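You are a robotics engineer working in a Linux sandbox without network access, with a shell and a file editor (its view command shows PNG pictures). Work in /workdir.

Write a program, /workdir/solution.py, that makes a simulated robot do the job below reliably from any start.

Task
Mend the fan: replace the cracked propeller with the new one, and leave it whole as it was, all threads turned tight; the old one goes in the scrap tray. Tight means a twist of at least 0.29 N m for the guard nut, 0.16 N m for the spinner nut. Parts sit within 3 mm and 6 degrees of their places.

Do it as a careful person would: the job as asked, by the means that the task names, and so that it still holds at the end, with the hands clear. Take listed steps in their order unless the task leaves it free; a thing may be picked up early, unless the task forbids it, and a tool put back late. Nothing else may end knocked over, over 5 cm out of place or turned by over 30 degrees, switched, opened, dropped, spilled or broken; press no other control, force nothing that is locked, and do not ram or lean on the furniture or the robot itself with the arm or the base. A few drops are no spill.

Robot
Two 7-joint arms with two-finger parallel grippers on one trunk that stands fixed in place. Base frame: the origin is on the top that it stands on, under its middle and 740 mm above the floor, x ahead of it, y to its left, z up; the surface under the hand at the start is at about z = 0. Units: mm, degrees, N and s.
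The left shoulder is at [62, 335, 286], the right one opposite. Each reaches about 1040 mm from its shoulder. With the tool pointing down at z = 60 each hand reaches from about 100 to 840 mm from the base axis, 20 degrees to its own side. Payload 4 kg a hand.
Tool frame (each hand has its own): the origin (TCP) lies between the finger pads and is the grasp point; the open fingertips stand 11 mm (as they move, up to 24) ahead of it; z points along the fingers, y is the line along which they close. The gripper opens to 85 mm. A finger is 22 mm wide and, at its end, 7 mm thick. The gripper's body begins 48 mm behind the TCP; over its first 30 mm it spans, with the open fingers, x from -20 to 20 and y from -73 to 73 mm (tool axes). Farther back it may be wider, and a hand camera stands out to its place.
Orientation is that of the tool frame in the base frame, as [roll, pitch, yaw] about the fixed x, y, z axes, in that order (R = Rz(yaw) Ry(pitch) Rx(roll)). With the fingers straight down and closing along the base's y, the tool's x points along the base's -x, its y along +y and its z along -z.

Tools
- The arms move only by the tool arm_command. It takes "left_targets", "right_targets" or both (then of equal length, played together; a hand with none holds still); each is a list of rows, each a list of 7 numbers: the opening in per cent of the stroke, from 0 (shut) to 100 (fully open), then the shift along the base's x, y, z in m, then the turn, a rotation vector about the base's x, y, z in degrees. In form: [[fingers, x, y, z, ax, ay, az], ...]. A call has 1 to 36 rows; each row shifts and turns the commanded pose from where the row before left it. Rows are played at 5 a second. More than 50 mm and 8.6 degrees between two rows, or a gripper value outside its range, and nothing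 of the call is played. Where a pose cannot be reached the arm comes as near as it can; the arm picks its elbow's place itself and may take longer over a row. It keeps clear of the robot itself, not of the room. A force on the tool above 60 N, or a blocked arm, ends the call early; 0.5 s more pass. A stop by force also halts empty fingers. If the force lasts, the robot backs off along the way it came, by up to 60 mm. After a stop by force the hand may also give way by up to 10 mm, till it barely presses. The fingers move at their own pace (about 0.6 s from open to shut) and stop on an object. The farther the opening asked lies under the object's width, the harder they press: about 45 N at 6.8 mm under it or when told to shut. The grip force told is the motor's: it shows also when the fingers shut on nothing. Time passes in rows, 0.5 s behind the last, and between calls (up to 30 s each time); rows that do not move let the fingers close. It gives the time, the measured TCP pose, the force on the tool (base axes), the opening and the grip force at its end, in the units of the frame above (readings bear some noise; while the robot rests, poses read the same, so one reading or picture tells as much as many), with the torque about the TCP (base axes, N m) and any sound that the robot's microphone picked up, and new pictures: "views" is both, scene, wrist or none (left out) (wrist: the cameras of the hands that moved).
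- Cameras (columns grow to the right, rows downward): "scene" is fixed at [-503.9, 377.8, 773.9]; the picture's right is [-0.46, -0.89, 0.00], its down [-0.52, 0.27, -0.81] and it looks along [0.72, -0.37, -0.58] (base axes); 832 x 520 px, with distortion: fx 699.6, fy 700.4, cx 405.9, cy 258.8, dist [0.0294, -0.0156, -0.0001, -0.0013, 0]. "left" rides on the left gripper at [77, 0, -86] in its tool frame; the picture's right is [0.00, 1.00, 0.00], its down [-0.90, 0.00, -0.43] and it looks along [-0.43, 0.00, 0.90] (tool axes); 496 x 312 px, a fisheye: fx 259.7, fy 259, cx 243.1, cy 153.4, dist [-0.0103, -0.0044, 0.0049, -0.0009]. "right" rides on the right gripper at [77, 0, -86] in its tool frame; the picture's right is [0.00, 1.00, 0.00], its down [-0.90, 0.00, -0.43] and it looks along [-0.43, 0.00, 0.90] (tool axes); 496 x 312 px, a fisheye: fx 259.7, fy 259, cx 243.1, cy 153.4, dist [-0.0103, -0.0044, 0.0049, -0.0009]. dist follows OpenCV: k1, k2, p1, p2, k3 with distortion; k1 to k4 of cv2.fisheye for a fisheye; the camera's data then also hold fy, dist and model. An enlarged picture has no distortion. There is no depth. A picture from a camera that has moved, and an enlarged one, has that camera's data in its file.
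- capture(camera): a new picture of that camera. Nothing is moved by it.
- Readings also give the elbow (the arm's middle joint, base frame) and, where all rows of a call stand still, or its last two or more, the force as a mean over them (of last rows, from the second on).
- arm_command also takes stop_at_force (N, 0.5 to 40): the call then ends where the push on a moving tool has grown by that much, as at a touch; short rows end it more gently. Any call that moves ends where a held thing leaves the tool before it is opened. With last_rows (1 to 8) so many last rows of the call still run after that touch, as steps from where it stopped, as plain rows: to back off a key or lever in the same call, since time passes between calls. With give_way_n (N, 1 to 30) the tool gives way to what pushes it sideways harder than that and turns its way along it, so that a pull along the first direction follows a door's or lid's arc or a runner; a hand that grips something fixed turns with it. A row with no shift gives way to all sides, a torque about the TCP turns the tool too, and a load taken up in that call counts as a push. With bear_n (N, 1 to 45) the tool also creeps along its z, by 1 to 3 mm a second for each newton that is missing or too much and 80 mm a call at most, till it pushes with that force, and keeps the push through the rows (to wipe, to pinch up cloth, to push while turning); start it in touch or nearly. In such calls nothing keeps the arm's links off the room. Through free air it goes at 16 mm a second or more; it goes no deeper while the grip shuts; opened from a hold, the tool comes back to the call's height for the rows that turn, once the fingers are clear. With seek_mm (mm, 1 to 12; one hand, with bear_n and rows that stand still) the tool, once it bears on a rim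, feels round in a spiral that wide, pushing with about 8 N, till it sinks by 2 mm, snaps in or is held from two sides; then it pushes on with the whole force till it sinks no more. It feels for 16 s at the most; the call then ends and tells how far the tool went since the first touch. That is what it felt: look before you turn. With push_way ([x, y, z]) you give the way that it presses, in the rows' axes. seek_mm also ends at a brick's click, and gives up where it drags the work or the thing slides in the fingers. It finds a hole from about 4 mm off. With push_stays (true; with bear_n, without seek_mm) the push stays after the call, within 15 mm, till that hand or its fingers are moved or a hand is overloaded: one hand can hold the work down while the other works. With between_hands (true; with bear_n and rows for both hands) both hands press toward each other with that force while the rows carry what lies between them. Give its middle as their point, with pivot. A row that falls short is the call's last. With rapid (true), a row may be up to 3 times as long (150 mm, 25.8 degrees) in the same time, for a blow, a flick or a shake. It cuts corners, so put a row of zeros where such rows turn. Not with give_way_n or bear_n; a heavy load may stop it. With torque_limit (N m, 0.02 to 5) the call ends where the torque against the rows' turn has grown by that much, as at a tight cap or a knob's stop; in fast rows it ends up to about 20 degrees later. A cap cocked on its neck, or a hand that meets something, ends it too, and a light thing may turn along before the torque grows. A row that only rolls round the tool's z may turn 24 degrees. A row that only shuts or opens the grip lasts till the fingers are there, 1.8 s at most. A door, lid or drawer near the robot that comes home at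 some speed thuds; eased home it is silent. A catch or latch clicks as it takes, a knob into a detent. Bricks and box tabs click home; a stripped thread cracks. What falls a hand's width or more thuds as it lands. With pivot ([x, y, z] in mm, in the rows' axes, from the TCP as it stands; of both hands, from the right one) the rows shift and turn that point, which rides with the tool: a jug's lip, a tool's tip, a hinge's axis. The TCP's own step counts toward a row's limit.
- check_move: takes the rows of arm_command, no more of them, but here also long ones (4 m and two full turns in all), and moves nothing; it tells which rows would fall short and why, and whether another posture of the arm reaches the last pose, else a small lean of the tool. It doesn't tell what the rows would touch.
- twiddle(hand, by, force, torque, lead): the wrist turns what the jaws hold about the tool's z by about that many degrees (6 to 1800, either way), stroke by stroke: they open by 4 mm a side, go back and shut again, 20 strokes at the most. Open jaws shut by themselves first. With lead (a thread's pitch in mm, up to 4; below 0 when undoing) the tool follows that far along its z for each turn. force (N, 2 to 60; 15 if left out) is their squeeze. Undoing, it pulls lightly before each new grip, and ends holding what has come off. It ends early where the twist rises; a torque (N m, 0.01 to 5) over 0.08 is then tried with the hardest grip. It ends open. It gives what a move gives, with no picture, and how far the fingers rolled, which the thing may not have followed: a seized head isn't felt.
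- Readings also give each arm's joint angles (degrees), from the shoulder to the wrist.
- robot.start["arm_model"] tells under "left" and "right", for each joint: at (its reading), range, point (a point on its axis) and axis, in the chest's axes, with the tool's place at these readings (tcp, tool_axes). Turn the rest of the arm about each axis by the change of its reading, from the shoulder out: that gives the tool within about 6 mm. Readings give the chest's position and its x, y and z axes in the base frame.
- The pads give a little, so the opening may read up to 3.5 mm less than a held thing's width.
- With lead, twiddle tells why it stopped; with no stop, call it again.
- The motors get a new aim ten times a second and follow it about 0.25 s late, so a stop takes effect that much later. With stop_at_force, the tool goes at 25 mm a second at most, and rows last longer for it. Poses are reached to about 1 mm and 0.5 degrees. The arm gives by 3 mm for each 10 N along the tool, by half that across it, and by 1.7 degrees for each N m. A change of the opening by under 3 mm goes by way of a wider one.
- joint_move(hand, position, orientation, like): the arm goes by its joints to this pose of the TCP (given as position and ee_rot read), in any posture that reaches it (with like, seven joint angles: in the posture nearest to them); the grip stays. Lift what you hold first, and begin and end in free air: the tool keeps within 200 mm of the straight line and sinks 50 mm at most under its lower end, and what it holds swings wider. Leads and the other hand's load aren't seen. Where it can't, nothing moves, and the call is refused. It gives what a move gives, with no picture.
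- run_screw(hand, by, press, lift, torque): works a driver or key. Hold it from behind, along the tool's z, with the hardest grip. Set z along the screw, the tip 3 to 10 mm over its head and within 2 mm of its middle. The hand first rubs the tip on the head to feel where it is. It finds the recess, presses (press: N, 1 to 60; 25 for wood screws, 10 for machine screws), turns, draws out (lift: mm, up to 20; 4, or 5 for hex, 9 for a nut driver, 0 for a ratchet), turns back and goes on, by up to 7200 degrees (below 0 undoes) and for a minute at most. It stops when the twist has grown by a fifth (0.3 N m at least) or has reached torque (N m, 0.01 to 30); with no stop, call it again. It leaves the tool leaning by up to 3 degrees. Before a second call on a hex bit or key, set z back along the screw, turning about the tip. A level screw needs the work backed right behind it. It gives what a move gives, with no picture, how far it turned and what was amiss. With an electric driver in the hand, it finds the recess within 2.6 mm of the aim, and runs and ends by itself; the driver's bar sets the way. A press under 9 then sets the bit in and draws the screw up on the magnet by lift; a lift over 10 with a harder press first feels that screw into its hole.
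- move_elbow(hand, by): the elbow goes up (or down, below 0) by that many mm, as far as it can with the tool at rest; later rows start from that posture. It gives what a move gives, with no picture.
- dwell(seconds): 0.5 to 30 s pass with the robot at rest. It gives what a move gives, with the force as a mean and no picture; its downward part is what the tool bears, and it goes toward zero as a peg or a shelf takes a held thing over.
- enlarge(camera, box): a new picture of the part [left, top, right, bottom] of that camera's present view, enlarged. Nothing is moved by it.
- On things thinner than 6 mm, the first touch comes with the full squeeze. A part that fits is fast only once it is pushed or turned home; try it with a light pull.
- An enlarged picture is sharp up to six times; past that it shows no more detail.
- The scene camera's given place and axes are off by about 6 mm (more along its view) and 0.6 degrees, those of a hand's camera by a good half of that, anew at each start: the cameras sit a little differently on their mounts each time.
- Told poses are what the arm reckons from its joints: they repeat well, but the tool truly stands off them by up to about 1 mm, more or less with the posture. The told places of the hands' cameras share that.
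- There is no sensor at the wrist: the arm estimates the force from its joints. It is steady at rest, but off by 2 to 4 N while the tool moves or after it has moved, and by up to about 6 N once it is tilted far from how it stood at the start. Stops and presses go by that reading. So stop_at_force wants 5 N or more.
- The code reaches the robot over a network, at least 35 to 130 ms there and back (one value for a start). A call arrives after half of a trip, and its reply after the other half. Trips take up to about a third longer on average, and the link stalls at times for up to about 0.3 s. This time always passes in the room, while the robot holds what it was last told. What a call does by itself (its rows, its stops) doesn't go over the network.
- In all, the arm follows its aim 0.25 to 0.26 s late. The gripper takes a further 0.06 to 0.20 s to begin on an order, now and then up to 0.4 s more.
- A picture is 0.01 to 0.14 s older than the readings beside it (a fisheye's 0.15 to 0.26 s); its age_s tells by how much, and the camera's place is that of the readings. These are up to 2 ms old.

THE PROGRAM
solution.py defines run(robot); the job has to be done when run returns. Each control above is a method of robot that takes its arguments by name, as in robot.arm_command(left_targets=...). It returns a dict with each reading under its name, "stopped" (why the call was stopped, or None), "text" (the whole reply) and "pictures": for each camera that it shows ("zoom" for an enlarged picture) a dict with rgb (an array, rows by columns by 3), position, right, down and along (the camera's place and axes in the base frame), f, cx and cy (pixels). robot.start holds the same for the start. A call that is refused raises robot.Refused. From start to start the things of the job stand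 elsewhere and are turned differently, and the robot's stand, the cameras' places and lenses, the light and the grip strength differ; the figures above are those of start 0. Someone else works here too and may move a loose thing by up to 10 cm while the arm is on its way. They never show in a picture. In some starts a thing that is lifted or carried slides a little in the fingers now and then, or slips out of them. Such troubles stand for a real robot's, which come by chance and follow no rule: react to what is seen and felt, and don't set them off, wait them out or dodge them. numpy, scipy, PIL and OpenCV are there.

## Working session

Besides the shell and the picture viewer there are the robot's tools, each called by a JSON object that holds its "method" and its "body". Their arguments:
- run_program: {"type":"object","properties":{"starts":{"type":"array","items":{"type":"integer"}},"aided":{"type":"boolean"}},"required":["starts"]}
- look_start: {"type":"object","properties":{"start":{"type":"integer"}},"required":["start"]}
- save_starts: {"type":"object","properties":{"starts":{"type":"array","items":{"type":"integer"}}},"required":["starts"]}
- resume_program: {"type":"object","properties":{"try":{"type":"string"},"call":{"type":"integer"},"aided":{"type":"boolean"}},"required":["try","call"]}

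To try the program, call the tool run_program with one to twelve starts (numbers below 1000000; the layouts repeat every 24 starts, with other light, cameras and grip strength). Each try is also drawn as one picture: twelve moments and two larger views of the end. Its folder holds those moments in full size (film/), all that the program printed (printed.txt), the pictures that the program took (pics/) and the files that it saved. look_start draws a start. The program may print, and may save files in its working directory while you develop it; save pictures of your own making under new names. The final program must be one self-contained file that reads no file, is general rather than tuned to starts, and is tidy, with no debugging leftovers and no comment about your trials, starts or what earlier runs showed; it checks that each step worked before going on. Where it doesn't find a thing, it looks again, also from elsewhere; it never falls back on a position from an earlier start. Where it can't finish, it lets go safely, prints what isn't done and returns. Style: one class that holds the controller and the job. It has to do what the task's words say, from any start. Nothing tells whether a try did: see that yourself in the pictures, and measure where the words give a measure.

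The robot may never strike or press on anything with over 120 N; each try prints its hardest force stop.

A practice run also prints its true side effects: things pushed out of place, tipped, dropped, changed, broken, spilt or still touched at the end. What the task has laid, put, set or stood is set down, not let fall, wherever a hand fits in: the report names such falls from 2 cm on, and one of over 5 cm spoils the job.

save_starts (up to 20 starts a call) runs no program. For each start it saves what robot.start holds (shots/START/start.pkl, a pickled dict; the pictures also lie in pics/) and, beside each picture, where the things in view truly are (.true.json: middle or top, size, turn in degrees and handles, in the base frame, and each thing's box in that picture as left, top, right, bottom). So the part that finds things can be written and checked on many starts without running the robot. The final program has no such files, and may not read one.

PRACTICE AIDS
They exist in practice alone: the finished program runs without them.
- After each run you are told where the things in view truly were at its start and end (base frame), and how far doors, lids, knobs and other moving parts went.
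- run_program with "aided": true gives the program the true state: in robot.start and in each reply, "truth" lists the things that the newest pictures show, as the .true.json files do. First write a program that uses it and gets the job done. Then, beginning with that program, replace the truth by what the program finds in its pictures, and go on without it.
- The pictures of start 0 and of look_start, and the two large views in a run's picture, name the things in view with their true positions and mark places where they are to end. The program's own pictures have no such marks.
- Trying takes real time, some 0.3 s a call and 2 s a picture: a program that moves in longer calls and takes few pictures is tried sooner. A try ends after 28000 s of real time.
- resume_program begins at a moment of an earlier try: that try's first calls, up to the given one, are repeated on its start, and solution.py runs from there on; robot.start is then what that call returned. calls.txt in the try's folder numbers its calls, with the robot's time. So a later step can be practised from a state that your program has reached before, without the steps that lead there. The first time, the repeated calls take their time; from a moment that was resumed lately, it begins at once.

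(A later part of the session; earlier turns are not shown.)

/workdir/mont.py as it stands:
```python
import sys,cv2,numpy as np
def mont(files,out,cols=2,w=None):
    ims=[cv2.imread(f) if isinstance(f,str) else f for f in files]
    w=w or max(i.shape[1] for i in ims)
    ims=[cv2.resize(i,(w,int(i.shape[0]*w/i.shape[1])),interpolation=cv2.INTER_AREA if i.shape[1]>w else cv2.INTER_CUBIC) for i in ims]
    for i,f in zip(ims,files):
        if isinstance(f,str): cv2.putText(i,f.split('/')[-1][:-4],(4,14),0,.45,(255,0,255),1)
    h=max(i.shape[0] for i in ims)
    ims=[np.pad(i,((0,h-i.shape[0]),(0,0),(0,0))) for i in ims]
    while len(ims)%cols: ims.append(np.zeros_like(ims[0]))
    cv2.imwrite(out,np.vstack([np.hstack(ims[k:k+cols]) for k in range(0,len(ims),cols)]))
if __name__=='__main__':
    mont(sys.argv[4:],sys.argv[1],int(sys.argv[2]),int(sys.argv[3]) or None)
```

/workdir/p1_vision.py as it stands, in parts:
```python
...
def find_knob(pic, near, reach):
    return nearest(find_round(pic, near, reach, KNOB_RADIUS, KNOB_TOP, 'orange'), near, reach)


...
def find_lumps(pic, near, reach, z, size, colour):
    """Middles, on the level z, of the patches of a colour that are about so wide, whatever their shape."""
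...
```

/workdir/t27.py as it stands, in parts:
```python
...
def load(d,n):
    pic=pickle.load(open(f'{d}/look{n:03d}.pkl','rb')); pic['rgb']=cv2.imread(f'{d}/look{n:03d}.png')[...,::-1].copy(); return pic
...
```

```bash
cd /workdir; sed -n 821,1175p p2_job.py
```

```text
        load = self.load[hand]
        options = [(*self.stance(hand, foot, load.foot, load.tilt, [self.lugs[hand] - load.turn + quarter]), quarter)
                   for quarter in (0, 90, 180, 270)]
        return max(options, key=lambda option: option[0] + 25 * (option[2] == 0))[1]

    def put_on(self, name):
        """Takes a part from the table to its place in the fan."""
        size = part(name)
        if name in PINS:
            xy, rotation, tilt = self.pin_stance(name)
            if self.stance(self.main, at(self.where[name], size.bite), tilt=tilt)[0] <= CRAMPED:
                return self.pass_on(name)
            hand = self.pick_up(name, at(xy, size.seat), [self.main], [tilt])
        else:
            hand = self.pick_up(name, at(self.fan, size.seat))
            load, xy = self.load[hand], self.seats.get((hand, name), self.axis[hand])
            rotation = (self.dome_stance(hand, at(xy, size.seat)) if name == 'dome' else
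                        self.stance(hand, at(xy, size.seat), load.foot, load.tilt)[1])
        self.fit(hand, at(xy, size.seat), rotation)
        self.built.append(name)
        if name in THREADS and hand == self.main:
            del self.where[name]
            self.tighten(name)
        else:
            self.let_go(hand)
            del self.where[name]
        if name == 'dome' and not self.dome_seated(hand):
            self.lose(name, self.fan)
            raise RuntimeError('the dome has missed its seat')

    def dome_seated(self, hand):
        """Whether the dome, seen from above, sits in the middle with its lugs over the holes."""
        self.gap[hand] = 85
        self.fly(hand, at(self.fan, 330), down(heading(self.fan - BASE[hand])))
        pic, axis = self.look(hand), self.axis[hand]
        return find_knob(pic, axis, 4) is not None and not stray_lugs(pic, axis, self.lugs[hand])

    def inspect(self):
        """Looks the finished fan and the tray over."""
        if not self.dome_seated(self.main):
            raise RuntimeError('the dome does not show in its place')
        self.scrapped, self.inspected = False, True

    # Parts that have slipped or been moved

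    def marks(self, pic, name, near, reach, z):
        """Points on the level z at which a picture may show the middle of a part, however it lies."""
        if name in COLOURS:
            found = [xy for _, xy, _ in find_propellers(pic, near, reach, COLOURS[name], z - 13)]
        elif name == 'washer':
            found = find_bores(pic, near, reach, z, 'pale')
        else:
            found = find_lumps(pic, near, reach, z, part(name).width, 'red' if name == 'spinner nut' else 'orange')
        return [at(xy, z) for xy in found]

    def in_tray(self, point):
        offset = point[:2] - self.where['tray']
        return all(abs(offset @ unit(self.turn['tray'] + side)) < TRAY_SIDE / 2 + 5 for side in (0, 90))

    def may_be(self, name, point):
        """Whether a thing seen at a point can be the part, rather than its like or something else."""
        others = [xy for other, xy in self.where.items()
                  if other not in (name, 'tray', *self.astray) and kind(other) == kind(name) and point[2] < 40]
        if name in PINS and point[2] > 105:
            others += [self.pin_place(pin) for pin in PINS if pin in self.built]
        lid = 128 if 'dome' in self.built else 118
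        covered = self.built and norm(point[:2] - self.fan) < 90 and 50 < point[2] < lid
        blades = name in PINS and nearest(map(self.where.get, COLOURS), point[:2], 78) is not None
        if name == 'spinner nut' and self.in_tray(point):
            return False
        highest = 11 if blades else 220 if self.room_at(point[None])[0] > 0 else part(name).bite + 8
        return -12 < point[2] < highest and not covered and nearest(others, point[:2], part(name).radius) is None

    def locate(self, name):
        """Looks for a part from two sides at a time: the hand that saw it and its middle, or None."""
        size = part(name)
        for hand, xy, poses in self.lookouts(self.where[name]):
            pics, rays = [], [[], []]
            for pose, seen in zip(poses, rays):
                if self.look_out(hand, pose):
                    pics.append(self.look(hand, at(xy, 40), 110 + size.radius))
                    seen += [(pics[-1]['position'], mark) for level in (0, 100)
                             for mark in self.marks(pics[-1], name, xy, 170, level + size.bite)]
                if not seen:
                    break
            crossings = [crossing(pair) for pair in product(*rays)]
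            for point, miss in sorted(crossings, key=lambda crossed: crossed[1]):
                if miss < 1 + size.radius / 25 and self.may_be(name, point):
                    closer = [(pic['position'], mark) for pic in pics
                              for mark in self.marks(pic, name, point[:2], 5 + size.radius / 8, point[2])[:1]]
                    if len(closer) == 2 and self.may_be(name, crossing(closer)[0]):
                        return hand, crossing(closer)[0]
        return None

    def look_down(self, hand, point):
        """A close picture of a point, from straight above if the hand can get there."""
        merit, rotation = self.stance(hand, at(point, 300), CAMERA, 12)
        if merit > -8:
            self.look_out(hand, (at(point, 420) - rotation.apply(CAMERA), rotation))
        return self.look(hand, point, 45)

    def grasp_for(self, name, point, yaws, tilts, turn=0):
        """The best way to get at a stray part with the tool at one of the tilts, the first if it can.

        A turn is added to the tilt for setting it down; that brings up its side towards the hand's camera.
        """
        best = SimpleNamespace(merit=-np.inf, liking=-np.inf)
        for hand, tilt in product(HANDS, tilts):
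            aim, last = at(point, point[2] if point[2] > 25 else 10 + abs(tilt) / 10), np.clip(tilt + turn, -42, 52)
            merit, rotation = self.stance(hand, aim, BITE, tilt, yaws)
            far = norm(point[:2] - BASE[hand])
            liking = merit - abs(tilt - tilts[0]) / 2 - far / 40
            if liking > best.liking and far < 640 and self.free_spot(hand, name, point[:2], last, True)[1] is not None:
                best = SimpleNamespace(merit=merit, liking=liking, hand=hand, aim=aim, rotation=rotation,
                                       tilt=tilt, last=last)
        return best

    def fetch(self, name, point, ways):
        """Takes a part as it lies, in the first of the ways that leaves room, and sets it down in the open.

        Where there seems to be no room, the hand feels its way down from above everything.
        """
        size = part(name)
        grasp = max((self.grasp_for(name, point, *way) for way in ways), key=lambda grasp: min(grasp.merit, -8))
        if grasp.merit == -np.inf:
            raise RuntimeError(f'no hand can reach the {name}')
        hand, way, doubt = grasp.hand, grasp.rotation.apply(UP), 12 + size.radius / 3
        back = 35 + doubt + min(2 * abs(grasp.tilt), 50)
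        start = grasp.aim - (BITE[2] + back) * way
        trail = [at(start, self.cruise(hand)) if grasp.merit < CRAMPED else start]
        self.gap[hand] = 1.25 * size.gap
        self.rise(hand)
        self.fly(hand, trail[0], grasp.rotation)
        try:
            if grasp.merit < CRAMPED:
                if self.lower(hand, start[2]) > 5:
                    raise RuntimeError(f'the hand met something high over the {name}')
                trail.append(start)
            self.settle(hand, start, grasp.rotation)
            short = self.advance(hand, way, back + min(doubt, 22))
            if short > doubt + 30:
                raise RuntimeError(f'the hand met something on its way to the {name}')
            if short > 1:
                self.move(hand, self.aim[hand][0] - 1.5 * way)
            bite = self.pose(hand)[0] + BITE[2] * way
            downwards = (grasp.rotation * down(0, grasp.last).inv()).apply(-UP)
            self.close_on(hand, name, bite + min(size.bite, bite[2]) * downwards, 0, grasp.last)
        finally:
            for position in reversed(trail):
                self.move(hand, position, step=10)
        self.put_down(hand)
        self.setbacks[self.doing] += 1  # so that a part that will not stand up is given up in the end

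    def drag(self, name, hub, blade):
        """Bears on a propeller's handiest blade with shut fingers and draws it to where its hub has more room."""
        points = [at(hub + BLADE_MIDDLE * unit(blade + third), 20) for third in (0, 120, 240)]
        ways = [(*self.stance(hand, point), hand, point) for hand, point in product(HANDS, points)]
        merit, rotation, hand, point = max(ways, key=lambda way: way[0])
        if merit < CRAMPED:
            raise RuntimeError(f'no hand can reach a blade of the {name}')
        position = point - rotation.apply(BITE)
        shifts = [at(DRAG * unit(heading(point[:2] - hub) + aside), 0) for aside in range(-90, 91, 15)]
        shift = max(shifts, key=lambda shift: self.stance(hand, at(hub, 20) + shift)[0]
                    + 2 * min(self.clearance(position + shift, rotation), 0))
        self.gap[hand] = 0
        self.rise(hand)
        self.fly(hand, position + 30 * UP, rotation)
        if self.lower(hand, FINGERTIP) > 25:
            raise RuntimeError(f'the hand met something on its way to the {name}')
        self.move(hand, self.aim[hand][0] + shift, step=5, bear_n=8, stop_at_force=20)
        self.lift(hand, 30)
        self.where[name] = hub + shift[:2]
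        self.setbacks[self.doing] += 1

    def take_by_shank(self, name, hand, tip, head, side):
        """Picks up a lying pin with its head towards the hand's camera (side 1) or away from it (-1)."""
        offset, rotation = LYING_PIN * (side, 1, 1), down(head + 90 - 90 * side)
        self.gap[hand] = PARTS['pin'].gap
        self.fly(hand, at(tip, 70) - rotation.apply(offset), rotation)
        found = find_lying_pins(self.look(hand, at(tip + 14 * unit(head), 6), 50), tip, 15, 5)
        if not found:
            raise RuntimeError(f'the {name} does not lie where it did')
        tip, rotation = at(found[0][0], 0), down(found[0][1] + 90 - 90 * side)
        position = tip - rotation.apply(offset)
        self.settle(hand, position + 22 * UP, rotation)
        short = self.lower(hand, position[2])
        raised = (short + 1) * UP * (short > 2)
        self.settle(hand, position + raised, rotation)
        self.close_on(hand, name, tip + raised, SHANK_WIDTH)
        self.lift(hand, 15)

    def hand_over(self, giver, offset, offered, taking):
        """Holds a part out, its foot at that offset from the tool, and has the other hand take it by its top."""
        taker, name, along = OTHER[giver], self.load[giver].name, taking.apply(UP)
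        size, position = part(name), MEETING - offered.apply(offset)
        self.rest(taker)
        self.rest(giver)
        self.swing(giver, position, offered)
        self.settle(giver, position, offered)
        foot = MEETING + at(self.axis[taker] - self.axis[giver], 0)
        position = foot - size.bite * along - taking.apply(BITE)
        self.gap[taker] = size.gap + 6
        self.swing(taker, position - 70 * along, taking)
        try:
            self.settle(taker, position - 20 * along, taking)
            self.move(taker, self.aim[taker][0] + 20 * along, step=10)
            self.close_on(taker, name, foot, size.width)
        except RuntimeError:
            self.move(taker, position - 70 * along)
            raise
        self.let_go(giver)
        self.astray.discard(name)
        self.rest(giver)
        self.rest(taker)
        return taker

    def stand_up(self, name, giver, side):
        """Passes a pin that is held by its shank to the other hand, which stands it up."""
        along, across = (np.array([0, sign * SIDE[giver], -1]) / np.sqrt(2) for sign in (1, -1))
        taker = self.hand_over(giver, LYING_PIN * (side, 1, 1) - PIN_RADIUS * UP,
                               frame(-side * along, across), frame((1, 0, 0), along))
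        if self.width(taker) > PARTS['pin'].width + 1.4:  # it lay on its tip, and its head has jammed at that slant
            self.load[taker].roll = 17 * SIDE[giver]
            self.load[taker].foot[1] = 6 * SIDE[giver]
        self.put_down(taker)
        self.bias.pop((taker, name), None)

    def pass_on(self, name):
        """Has the other hand bring a pin into the main hand's reach."""
        self.put_down(self.pick_up(name, at(self.where[name], 0), [OTHER[self.main]]))
        self.setbacks[self.doing] += 1

    def turn_over(self, name):
        """Passes a propeller that lies on its face from hand to hand, and lays it down the right way up."""
        giver = self.pick_up(name, at(self.where[name], 0), tilts=[0])
        self.astray.add(name)
        self.put_down(self.hand_over(giver, self.load[giver].foot - part(name).top * UP,
                                     down(-90 * SIDE[giver], 90), down(90 * SIDE[giver], 90)))

    def recover(self, name):
        """Finds a stray part and takes it one step nearer to standing upright in the open.

        Where the exact way has already failed, the part is moved roughly to some other place.
        """
        size, sighting = part(name), self.locate(name)
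        if sighting is None:
            if name in ('washer', 'spinner nut'):
                self.buried.add(name)
            self.setbacks[self.doing] += 1  # the whole table has been searched, which counts double
            raise RuntimeError(f'the {name} is not in sight')
        hand, point = sighting
        pic, level, doubt = self.look_down(hand, point), point[2] - size.bite, 4.5 + size.radius / 4
        lying = find_lying_pins(pic, point[:2], 30, point[2] - 3) if name in PINS else []
        cap = find_cap(pic, point[:2], point[2]) if name == 'spinner nut' else None
        hollow = name == 'spinner nut' and find_bores(pic, point[:2], 10, point[2] + 8, 'red')
        fallen = hollow or cap is not None or (lying and point[2] < 17)
        upright = [] if fallen else self.sightings(pic, name, point[:2], doubt + 3, level)
        xy = upright[0] if upright else point[:2]
        point, fresh = at(xy, point[2]), norm(xy - self.last_found.get(name, (0, 0))) > 5
        self.where[name] = self.last_found[name] = xy
        self.buried.discard(name)
        seat = self.pin_place(name) if name in PINS else self.fan
        if fresh and norm(xy - seat) < 4 + size.radius / 10 and abs(level - size.seat - 2) < doubt:
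            return self.take_off(name)
        if upright and abs(level) < doubt:
            pic = self.look(hand, point, 90) if name in COLOURS else pic
            if fresh and name == 'new propeller' and upside_down(pic, xy):
                return self.turn_over(name)
            if fresh:
                return self.astray.remove(name)
            if name in COLOURS and not self.in_tray(point) and self.setbacks[self.doing] % 3 < 2:
                for _, _, blade in find_propellers(pic, xy, 5, COLOURS[name]):
                    return self.drag(name, xy, blade)
        if norm(xy - self.where['tray']) < 250:
            self.where['tray'] = self.search('tray', self.where['tray'])
        self.bare &= ~self.near(xy, 25)
        aside = (0, 25, -25, 90)[self.setbacks[self.doing] % 4] + np.array([0, 180])
        tipped = name != 'washer' and point[2] < 25 and (not upright or level < -doubt)
        ways = [(None, (60, 50), -98), (None, (-42, -35), 94)] * bool(tipped)
        if lying:
            tip, head = lying[0]
            merit, giver, side = max(
                (self.stance(hand, at(tip, 0), LYING_PIN, yaws=[head + 90 - 90 * side])[0], hand, side)
                for hand in HANDS for side in (1, -1))
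            if fresh and fallen and merit > -10:
                self.take_by_shank(name, giver, tip, head, side)
                return self.stand_up(name, giver, side)
            point, ways = at(tip + 20 * unit(head), point[2]), [(head + aside, TILTS), (head + aside + 90, TILTS)]
        elif cap is not None:
            ways = [([cap + 180], (45, 60, 20, 0), -80), ([cap], (-42, -20, 0), 80), (cap + aside, TILTS)]
        elif size.radius > 50:
            outwards, ways = heading(xy - self.fan), []
            if name == 'dome' and 75 < point[2] < 128 and norm(xy - self.fan) < 230:  # it leans on the fan
                lean = np.interp(point[2], (60, 88, 108), (0, 20, 42))
                tilts = np.array([lean, lean / 2, 0])
                ways = [([outwards + 180], tilts, -lean), ([outwards], -tilts, lean)]
            ways.append((outwards + aside, TILTS))
        return self.fetch(name, point, [*ways, (None, TILTS[self.setbacks[self.doing] % 4:])])

    # The job

    def next_step(self):
        """Title and method of what has to be done next, or None."""
        if self.fan is None:
            return 'find the fan', self.survey
        for hand in HANDS:
            if hand not in self.axis:
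                return f'gauge the {hand} hand', partial(self.gauge, hand)
            if self.load[hand]:
                return f'set the {self.load[hand].name} down', partial(self.put_down, hand)
        if not {'tray', 'new propeller'} <= {*self.where, *self.built}:
            return 'find the tray and the new propeller', self.find_loose_things
        for name in sorted(self.astray - self.buried if self.built else self.astray):
            return f'recover the {name}', partial(self.recover, name)
        if self.astray or self.built != WHOLE_FAN[:len(self.built)]:
            return f'take the {self.built[-1]} off', partial(self.take_off, self.built[-1])
        if not self.scrapped:
            return 'scrap the old propeller', self.scrap
        for name in THREADS:
            if name not in self.tight and name in ('guard nut', *self.built):
                return f'tighten the {name}', partial(self.tighten, name)
        if self.built != WHOLE_FAN:
            name = WHOLE_FAN[len(self.built)]
            return f'put the {name} on', partial(self.put_on, name)
        return None if self.inspected else ('look the fan over', self.inspect)

    def attempt(self, title, step):
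        self.doing = title
        try:
            step()
        except (RuntimeError, self.robot.Refused) as setback:
            print(f'{title}: {setback}')
            self.setbacks[title] += 1

    def run(self):
        for _ in range(MOST_STEPS):
            step = self.next_step()
            if step is None or self.setbacks[step[0]] >= TRIES:
                break
            self.attempt(*step)
        step = self.next_step()
        for hand in HANDS:
            for means in (self.put_down, self.abandon):
                if self.load[hand]:
                    self.attempt('let go', partial(means, hand))
            self.attempt('clear the hands', partial(self.rest, hand))
        if step is None:
            print('The fan is mended.')
        else:
            missing = ', '.join(name for name in WHOLE_FAN if name not in self.built) or 'nothing'
            print(f'Not done: {step[0]} and what follows. Not on the fan: {missing}.')


def run(robot):
    FanMender(robot).run()
```

```bash
cd /workdir; cat p3_dev.py; cat sm.sh lg.sh ctx.sh t27.py; ./sm.sh 041_start148
```

```text
# ---- development only ----
import pickle, traceback, sys, os, random
np.set_printoptions(precision=2, suppress=True, linewidth=200)
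TRUE = {'pin': 'rim pin', 'dome': 'domed', 'washer': 'thrust', 'spinner nut': 'spinner', 'old propeller': 'cracked', 'new propeller': 'new pro'}
def things(r):
    T = r.get('truth'); T = T['things'] if isinstance(T, dict) else T
    return [t for t in T or [] if 'centre' in t]
def tline(T):
    return ' | '.join(f"{t['name'][:7]} {[int(v) for v in t['centre']]} {t['yaw']:.0f} t{t['tilt']}" for t in T)
class Dev(FanMender):
    def __init__(s, robot):
        s.f = open('log.txt', 'w'); s.n = 0; s.np = 0; s.t = 0; s.drops = 0; s.done = 0; s.title = ''; s.dropped = set()
        s.rng = random.Random(str(robot.start['left_position']) + str(SEED))
        s.start_no = int(abs(robot.start['left_position'][0] * 10))
        if RESUME: s.robot = robot; s.readings = dict(robot.start)
        else: super().__init__(robot)
    def log(s, *a):
        print(*a, file=s.f, flush=True)
    def call(s, control, **k):
        s.n += 1
        full = [f.name for f in traceback.extract_stack()]
        st = [n for n in full if n not in ('call', 'follow', 'run', 'attempt', '<module>')][-4:]
        h = k.get('hand') or k.get('camera') or ('left' if 'left_targets' in k else 'right')
        drop = False
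        if control == 'arm_command' and s.load[h] and full[-3] == 'fly' and 'recover' not in full and s.title not in s.dropped and len(k[h + '_targets']) > 2:
            s.dropped.add(s.title)
            if s.rng.random() < (DROP['p'] * (kind(s.load[h].name) == kind(DROP['cycle'][s.start_no % len(DROP['cycle'])])) if 'cycle' in DROP else DROP.get(kind(s.load[h].name), 0)) and s.drops < DROP.get('most', 9):
                rows = k[h + '_targets']; i = s.rng.randrange(len(rows) - 1)
                rows = (rows + [[0] * 7] * 9)[:i + 9]
                rows = [[min(100, (s.width(h) + 14) / .85) if i <= j < i + 4 else 0, *(row[1:] if j < i + 6 else [0] * 6)] for j, row in enumerate(rows)][:36]
                k[h + '_targets'] = rows; drop = True; s.drops += 1
                s.log('##### dev drop of', s.load[h].name, 'row', i)
        try:
            r = super().call(control, **k)
        except Exception as e:
            s.log(s.n, control, 'REFUSED', e, st); raise
        if drop:
            r = super().call('arm_command', **{h + '_targets': [[0] * 7] * 4}); r['stopped'] = s.stop = 'dev drop'; s.n += 1
        s.t = r.get('time_s', s.t)
        extra = [l for l in r['text'].split('\n') if not l.startswith(('stop', 'left_', 'right_', 'chest', 'time_s', 'left joints', 'right joints'))]
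        opt = {a: b for a, b in k.items() if not a.endswith('targets') and a not in ('hand', 'camera', 'position', 'orientation', 'like')}
        if control in ('capture', 'enlarge'):
            s.np += 1
            s.log(s.n, control, h, '>'.join(st), 'pic', s.np)
            T = [t for t in things(r) if t['name'][:4] not in ('lowe', 'leaf', 'guar')]
            if T: s.log('      * ' + tline(T))
        else:
            L = s.readings
            s.log(s.n, f"t={s.t}", control[:7], h[0], '>'.join(st), opt or '', 'p', L[h + '_position'], 'r', L[h + '_ee_rot'], 'F', L[h + '_wrist_force'], 'w', L[h + '_gripper_width'], 'q', [round(q) for q in L[h + '_joint angles']], ('STOP ' + str(r['stopped'])[:150]) if r.get('stopped') else '', extra or '')
            if s.load[h] and s.load[h].name != 'guard nut':
                name = s.load[h].name; p, R = s.pose(h)
                T = [t for t in things(r) if t['name'].startswith(TRUE.get(name) or TRUE[kind(name)])]
                if T:
                    t = min(T, key=lambda t: norm(t['centre'] - p))
                    s.log('      + held', R.inv().apply(t['centre'] - p).round(1), 'tilt', t['tilt'], 'at', t['centre'])
        return r
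    def look(s, camera, point=None, half=None):
        pic = super().look(camera, point, half)
        meta = {k: v for k, v in pic.items() if k != 'rgb'}
        meta.update(point=point, half=half, pose=s.pose(camera) if camera != 'scene' else None)
        pickle.dump(meta, open(f'look{s.np:03d}.pkl', 'wb'))
        cv2.imwrite(f'look{s.np:03d}.png', pic['rgb'][..., ::-1])
        return pic
    def next_step(s):
        if s.done >= COUNT: return None
        step = super().next_step()
        cycle = DROP.get('cycle')
        if cycle and step:
            name = cycle[s.start_no % len(cycle)]
            after = {'dome': 'spinner nut', 'spinner nut': 'washer', 'washer': 'old propeller', 'pin': 'dome'}.get(name)
            if s.drops >= DROP.get('most', 9) and not s.astray and not any(s.load.values()): return None
            if name == 'pin' and s.built[-1] in ('dome', *PINS[:3]) and not s.astray and not any(s.load.values()) and step[0].startswith('take'):
                if s.built[-1] == 'dome': s.up = True
                if getattr(s, 'up', False):
                    pin = PINS[len(s.built) - 4]; s.dropped = set(); return f'put the {pin} on', partial(s.put_on, pin)
            elif name == 'pin' and s.built[-1] == 'pin 4': s.up = False
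            elif step[0] == f'take the {after} off' and not s.astray:
                s.dropped = set(); return f'put the {name} on', partial(s.put_on, name)
            elif name == 'propeller' and step[0] == 'put the washer on':
                s.dropped = set(); return 'take the new propeller off', partial(s.take_off, 'new propeller')
        return step
    def attempt(s, title, step):
        s.log('=====', title, 'wall', round(os.times().elapsed) % 100000, 't', s.t, 'call', s.n)
        s.title = title; s.done += 1
        st = {k: v for k, v in s.__dict__.items() if k not in ('robot', 'f', 'views', 'done', 'rng')}
        st['views'] = []
        pickle.dump(st, open(f'state{s.n:04d}.pkl', 'wb'))
        def logged():
            try: step()
            except (RuntimeError, s.robot.Refused) as e:
                s.log('!!!!!', e); raise
        return super().attempt(title, logged)
    def gauge(s, hand):
        super().gauge(hand); s.log('   fit', s.fault[hand], s.axis[hand], s.lugs[hand])
    def put_down(s, hand, *a, **k):
        n = s.load[hand].name
        super().put_down(hand, *a, **k); s.log('   put', n, s.where[n], 'bias', s.bias.get((hand, n)), 'astray', s.astray)
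    def close_on(s, hand, name, foot, width, tilt=0):
        super().close_on(hand, name, foot, width, tilt); s.log('   load', name, s.load[hand].foot, 'foot', foot)
    def locate(s, name):
        r = super().locate(name); s.log('   located', name, r); return r
    def choose(s, name, places, *a):
        hand, tilt = super().choose(name, places, *a)
        s.log('   chose', hand, tilt, [round(s.stance(hand, foot + part(name).bite * UP, tilt=tilt)[0]) for foot in places]); return hand, tilt
def run(robot):
    d = Dev(robot)
    if RESUME:
        st = pickle.load(open(RESUME, 'rb')); now = d.readings
        d.__dict__.update(st); d.readings = now
    try:
        d.run()
    except Exception:
        d.log(traceback.format_exc()); print(traceback.format_exc()[-600:])
    print('calls', d.n, 'pics', d.np, 't', d.t, 'dev drops', d.drops)
#!/bin/bash
# sm.sh run [from] : step summary
python3 - "$@" <<'P'
import sys,glob,re
L=open(sorted(glob.glob(f'runs/{sys.argv[1]}*'))[0]+'/log.txt').read().split('\n')
frm=int(sys.argv[2]) if len(sys.argv)>2 else 28; to=int(sys.argv[3]) if len(sys.argv)>3 else 9999
n=0;truth='';name=''
K={'nut':'spinner','pin':'rim pin','dome':'domed','washer':'thrust','old':'cracked','new':'new pro'}
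for l in L:
    m=re.match(r'(\d+) ',l)
    if m: n=int(m.group(1))
    if l.startswith('      *'): truth=l[8:]
    if not frm<=n<=to: continue
    if l.startswith('====='): name=next((v for k,v in K.items() if k in l),''); print(re.sub(r' wall \d+ t [\d.]+','',l[3:]))
    elif l.startswith('   located'): print(l.replace('array',''),'| true',[t[8:] for t in truth.split(' | ') if t.startswith(name) and ', 111]' not in t])
    elif l.startswith(('!!!','###','   put','Trace','  File')) or 'Error' in l: print(l[:150])
    elif 'close_on>grip' in l and ' w ' in l:
        if 'fetch' in l or 'shank' in l or 'stand_up' in l: print('   ',n,re.sub(r' F \[.*?\]','',l.split(' ',3)[3]).replace('close_on>','')[:170])
    elif 'would meet' in l or 'out of reach' in l or 'REFUSED' in l or 'left the tool' in l: print('   ',n,re.sub(r' F \[.*?\]','',l.split(' ',3)[3]).replace('hand out of reach, approached as far as the arm can','')[:290])
P
#!/bin/bash
# lg.sh run 'from' 'to' : compact log
sed -n "/$2/,/${3:-NOTHINGHERE}/p" $(ls -d runs/$1* | head -1)/log.txt | sed -E 's/(logged|_run_code)>//g; s/arm_com //; s/STOP stopped in row ([0-9]+) \([a-z]+ hand\): the force on the tool changed by as much as was asked[^[]*/TOUCH\1 /; s/stop_at_force/saf/; s/, /,/g; s/[a-z_]+>[a-z_]+>([a-z_]+>[a-z_]+)/\1/' | if [ -z "$T" ]; then grep -v '^      \*'; else cat; fi | cut -c1-${W:-200}
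#!/bin/bash
# ctx.sh run regex before after
grep -v '^      \*' $(ls -d runs/$1* | head -1)/log.txt | grep -m${5:-1} -B$3 -A$4 -E "$2" | sed -E 's/(logged|_run_code)>//g; s/arm_com //; s/STOP stopped in row ([0-9]+) \([a-z]+ hand\): the force on the tool changed by as much as was asked[^[]*/TOUCH\1 /; s/stop_at_force/saf/; s/, /,/g; s/[a-z_]+>[a-z_]+>([a-z_]+>[a-z_]+)/\1/; s/ q \[[^]]*\]//' | cut -c1-${W:-230}
import pickle,glob,re,sys
exec(open('p1_vision.py').read()+open('p2_job.py').read())
np.set_printoptions(precision=0,suppress=True,linewidth=200)
def load(d,n):
    pic=pickle.load(open(f'{d}/look{n:03d}.pkl','rb')); pic['rgb']=cv2.imread(f'{d}/look{n:03d}.png')[...,::-1].copy(); return pic
if __name__=='__main__':
  for d in sorted(glob.glob('runs/03[48]*')+glob.glob('runs/030*')):
    L=open(d+'/log.txt').read().split('\n')
    for i,l in enumerate(L):
        m=re.search(r'scrap>search>look>look pic (\d+)',l)
        if not m: continue
        pic=load(d,int(m.group(1)))
        t=L[i+1]
        old=re.search(r'cracked \[(-?\d+), (-?\d+)',t); new=re.search(r'new pro \[(-?\d+), (-?\d+)',t)
        out=[]
        for nm,mm in (('old',old),('new',new)):
            if not mm: continue
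            xy=np.array(mm.groups(),float)
            r=[find_propellers(pic,xy,5,c) for c in ('ochre','lemon')]
            out.append(f"{nm} {[round(x[0][0],2) if x and norm(x[0][1]-xy)<15 else 0 for x in r]}")
        print(d[5:],m.group(1),*out)
        break
== find the tray and the new propeller call 28
== take the pin 4 off call 28
   put pin 4 [325.43  19.51] bias [ 0.07 -1.14 -0.  ] astray set()
== take the pin 3 off call 47
   put pin 3 [219.78 220.39] bias [-0.2  -0.38 -0.  ] astray set()
== take the pin 2 off call 65
   put pin 2 [275.1 185.1] bias [ 0.05 -0.47 -0.  ] astray set()
== take the pin 1 off call 83
   put pin 1 [270.13 265.42] bias [-0.29 -0.14 -0.  ] astray set()
== take the dome off call 100
    108 l logged>take_off>lift>move  p [159.2, 51.2, 206.7] r [-179.9, -0.2, -70.6] w 0.0 q [34, 9, -41, 120, 7, 53, -8] STOP stopped in row 7 (left hand): the held thing left the tool; the commanded pose is now the measured one 
!!!!! the dome slipped from the fingers
== recover the dome call 109
   located dome None | true ['[160, 51, 143] -88 t0']
!!!!! the dome is not in sight
== recover the dome call 168
   located dome None | true ['[160, 51, 143] -88 t0']
!!!!! the dome is not in sight
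== recover the dome call 230
   located dome None | true ['[160, 51, 143] -88 t0']
!!!!! the dome is not in sight
== recover the dome call 290
   located dome None | true ['[160, 51, 143] -88 t0']
!!!!! the dome is not in sight
== recover the dome call 354
   located dome None | true ['[160, 51, 143] -88 t0']
!!!!! the dome is not in sight
== clear the hands call 412
== clear the hands call 412
```

```bash
cd /workdir; T=1 W=260 ./lg.sh 041_start148 'take the dome off' '^125 '; cat runs/041_start148/printed.txt | tail -30
```

```text
===== take the dome off wall 34856 t 144.8 call 100
   chose left 0 [13]
101 t=147.4 r rise>move  p [269.2,265.2,323.3] r [179.8,-0.1,85.6] F [-1.3,0.1,-0.1] w 28.5 q [65,53,-33,23,27,106,8]  
102 t=151.2 r rest>swing  p [339.7,-330.3,430.4] r [-179.8,-0.1,0.0] F [-2.5,2.2,-0.1] w 28.5 q [-12,-4,-10,88,-1,96,2]  
103 t=155.4 l take_off>take_hold>fly  p [158.9,51.0,234.7] r [-179.9,0.0,-70.7] F [0.7,-0.4,-0.9] w 62.4 q [32,6,-41,116,5,59,-5]  
104 t=156.4 l fly>move  p [159.3,51.2,212.1] r [-179.9,-0.1,-70.6] F [2.2,-0.3,-1.3] w 62.4 q [33,8,-41,119,7,55,-8]  
105 t=157.3 l settle>move  p [159.3,51.1,201.1] r [-179.9,-0.1,-70.6] F [-0.1,-0.7,0.7] w 62.4 q [34,10,-41,120,8,52,-9]  
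106 t=159.1 l advance>move {'saf': 6} p [159.4,51.0,178.5] r [-179.9,0.0,-70.6] F [1.6,0.1,1.9] w 62.4 q [36,12,-40,123,11,48,-12]  
107 t=160.9 l close_on>grip  p [159.5,50.9,178.6] r [-179.9,-0.1,-70.6] F [1.1,-0.7,0.4] w 41.1 q [36,12,-40,123,11,48,-12]  
   load dome [-0.42  0.   74.9 ] foot [159.39  51.16 103.7 ]
108 t=163.2 l take_off>lift>move  p [159.2,51.2,206.7] r [-179.9,-0.2,-70.6] F [1.8,-1.1,0.1] w 0.0 q [34,9,-41,120,7,53,-8] STOP stopped in row 7 (left hand): the held thing left the tool; the commanded pose is now the measured one 
      + held [ 0.2 -0.6 63.7] tilt 0 at [160.0,51.0,143.0]
109 t=164.7 l check_load>grip  p [159.1,51.2,206.6] r [-179.9,-0.2,-70.6] F [1.6,-1.3,-1.0] w 62.1 q [34,9,-41,120,7,53,-8]  
!!!!! the dome slipped from the fingers
===== recover the dome wall 34879 t 164.7 call 109
110 t=166.5 l rise>move  p [159.5,51.7,323.1] r [-179.9,-0.2,-70.6] F [1.0,-0.9,0.8] w 62.1 q [29,-1,-40,104,0,76,2]  
111 t=169.8 l rest>swing  p [302.2,470.2,430.6] r [-180.0,0.0,29.8] F [2.3,0.2,-0.3] w 62.1 q [-17,-5,12,88,1,96,-1]  
112 t=173.8 r look_out>fly  p [158.7,51.9,330.2] r [180.0,-5.9,75.6] F [-1.7,1.0,0.9] w 85.2 q [35,12,-50,93,11,73,-10]  
113 enlarge right look>look pic 20
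      * new pro [50,-190,13] 102 t0 | domed w [160,51,143] -88 t0 | spinner [160,50,135] -90 t0 | rim pin [327,19,14] 128 t0 | rim pin [270,267,14] -49 t0 | rim pin [275,186,14] -157 t0 | rim pin [220,222,14] -61 t0 | cracked [157,45,107] -90 t0 | scrap t [287
114 t=175.8 r look_out>fly  p [330.0,51.4,329.8] r [-179.7,-6.2,55.0] F [0.2,0.9,0.7] w 85.2 q [27,22,-41,81,15,76,-13]  
115 enlarge right look>look pic 21
      * new pro [50,-190,13] 102 t0 | domed w [160,51,143] -88 t0 | spinner [160,50,135] -90 t0 | rim pin [327,19,14] 128 t0 | rim pin [270,267,14] -49 t0 | rim pin [275,186,14] -157 t0 | rim pin [220,222,14] -61 t0 | cracked [157,45,107] -90 t0 | scrap t [287
116 t=179.3 r look_out>fly  p [25.1,133.9,329.8] r [-179.9,-6.1,49.4] F [-0.4,0.1,-0.6] w 85.2 q [70,23,-42,79,21,80,-62]  
117 enlarge right look>look pic 22
      * new pro [50,-190,13] 102 t0 | domed w [160,51,143] -88 t0 | spinner [160,50,135] -90 t0 | rim pin [327,19,14] 128 t0 | rim pin [270,267,14] -49 t0 | rim pin [275,186,14] -157 t0 | rim pin [220,222,14] -61 t0 | cracked [157,45,107] -90 t0
118 t=182.8 r look_out>fly  p [-29.9,133.6,341.6] r [-179.9,-6.1,146.0] F [0.2,0.7,1.7] w 85.2 q [60,33,-69,76,28,85,22]  
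119 t=183.8 r fly>move  p [-29.6,132.9,330.1] r [-179.9,-6.1,145.9] F [-0.9,0.4,1.3] w 85.2 q [60,33,-68,78,28,83,21]  
120 enlarge right look>look pic 23
      * new pro [50,-190,13] 102 t0 | domed w [160,51,143] -88 t0 | spinner [160,50,135] -90 t0 | rim pin [327,19,14] 128 t0 | rim pin [270,267,14] -49 t0 | rim pin [275,186,14] -157 t0 | rim pin [220,222,14] -61 t0 | cracked [157,45,107] -90 t0
121 t=185.2 r fly>move  p [-30.1,133.6,341.6] r [-179.9,-6.1,146.0] F [-0.6,0.2,-0.3] w 85.2 q [60,33,-68,76,28,85,22]  
122 t=190.0 r look_out>fly  p [160.0,220.3,330.6] r [-179.9,-5.9,-9.9] F [-1.7,-0.3,-0.7] w 85.2 q [73,38,-24,52,20,94,-101]  
123 enlarge right look>look pic 24
      * new pro [50,-190,13] 102 t0 | domed w [160,51,143] -88 t0 | spinner [160,50,135] -90 t0 | rim pin [327,19,14] 128 t0 | rim pin [270,267,14] -49 t0 | rim pin [275,186,14] -157 t0 | rim pin [220,222,14] -61 t0 | cracked [157,45,107] -90 t0
124 t=192.2 r look_out>fly  p [12.5,134.6,330.7] r [-179.8,-6.0,6.1] F [0.1,-0.5,1.5] w 85.2 q [80,25,-32,74,19,86,-105]  
125 enlarge right look>look pic 25
take the dome off: the dome slipped from the fingers
recover the dome: the dome is not in sight
recover the dome: the dome is not in sight
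recover the dome: the dome is not in sight
recover the dome: the dome is not in sight
recover the dome: the dome is not in sight
Not done: recover the dome and what follows. Not on the fan: new propeller, dome, pin 1, pin 2, pin 3, pin 4.
calls 413 pics 128 t 795.9 dev drops 0
```

```bash
cd /workdir; d=runs/041_start148; python3 mont.py m.png 4 400 $d/look020.png $d/look021.png $d/look022.png $d/look023.png $d/look024.png $d/look025.png $d/look026.png $d/look027.png; cat > t40.py <<'E'
from t27 import *
d='runs/041_start148'
for n in range(20,34):
    pic=load(d,n)
    print(n,pic['point'],[ (lv,find_lumps(pic,pic['point'][:2],170,lv+54.7,41.2,'orange')) for lv in (0,100)], find_knob(pic,np.array([160,51.]),60))
E
python3 t40.py
```

```text
20 [159.  51.  40.] [(0, [array([108.,  56.]), array([214.,  76.])]), (100, [array([159.,  44.])])] [160.  48.]
21 [159.  51.  40.] [(0, [array([67., 44.]), array([189.,  75.])]), (100, [])] None
22 [ 25. 133.  40.] [(0, [array([135.,  44.])]), (100, [array([164.,  41.]), array([115.,  83.])])] [161.  47.]
23 [ 25. 133.  40.] [(0, [array([140.,  57.])]), (100, [array([79., 86.]), array([156.,  94.])])] [165.  47.]
24 [160. 219.  40.] [(0, []), (100, [])] None
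25 [ 13. 134.  40.] [(0, [array([127.,  53.])]), (100, [array([114.,  79.])])] None
26 [ 13. 134.  40.] [(0, [array([142.,  55.])]), (100, [array([77., 86.])])] [166.  47.]
27 [307. 134.  40.] [(0, []), (100, [])] [155.  51.]
28 [ 13. -36.  40.] [(0, []), (100, [])] [161.  59.]
29 [307. -36.  40.] [(0, []), (100, [])] [156.  51.]
30 [ 160. -121.   40.] [(0, []), (100, [])] [157.  58.]
31 [  25. -133.   40.] [(0, []), (100, [])] [161.  61.]
32 [397.  47.  40.] [(0, []), (100, [])] None
33 [397. -47.  40.] [(0, []), (100, [])] [152.  54.]
```

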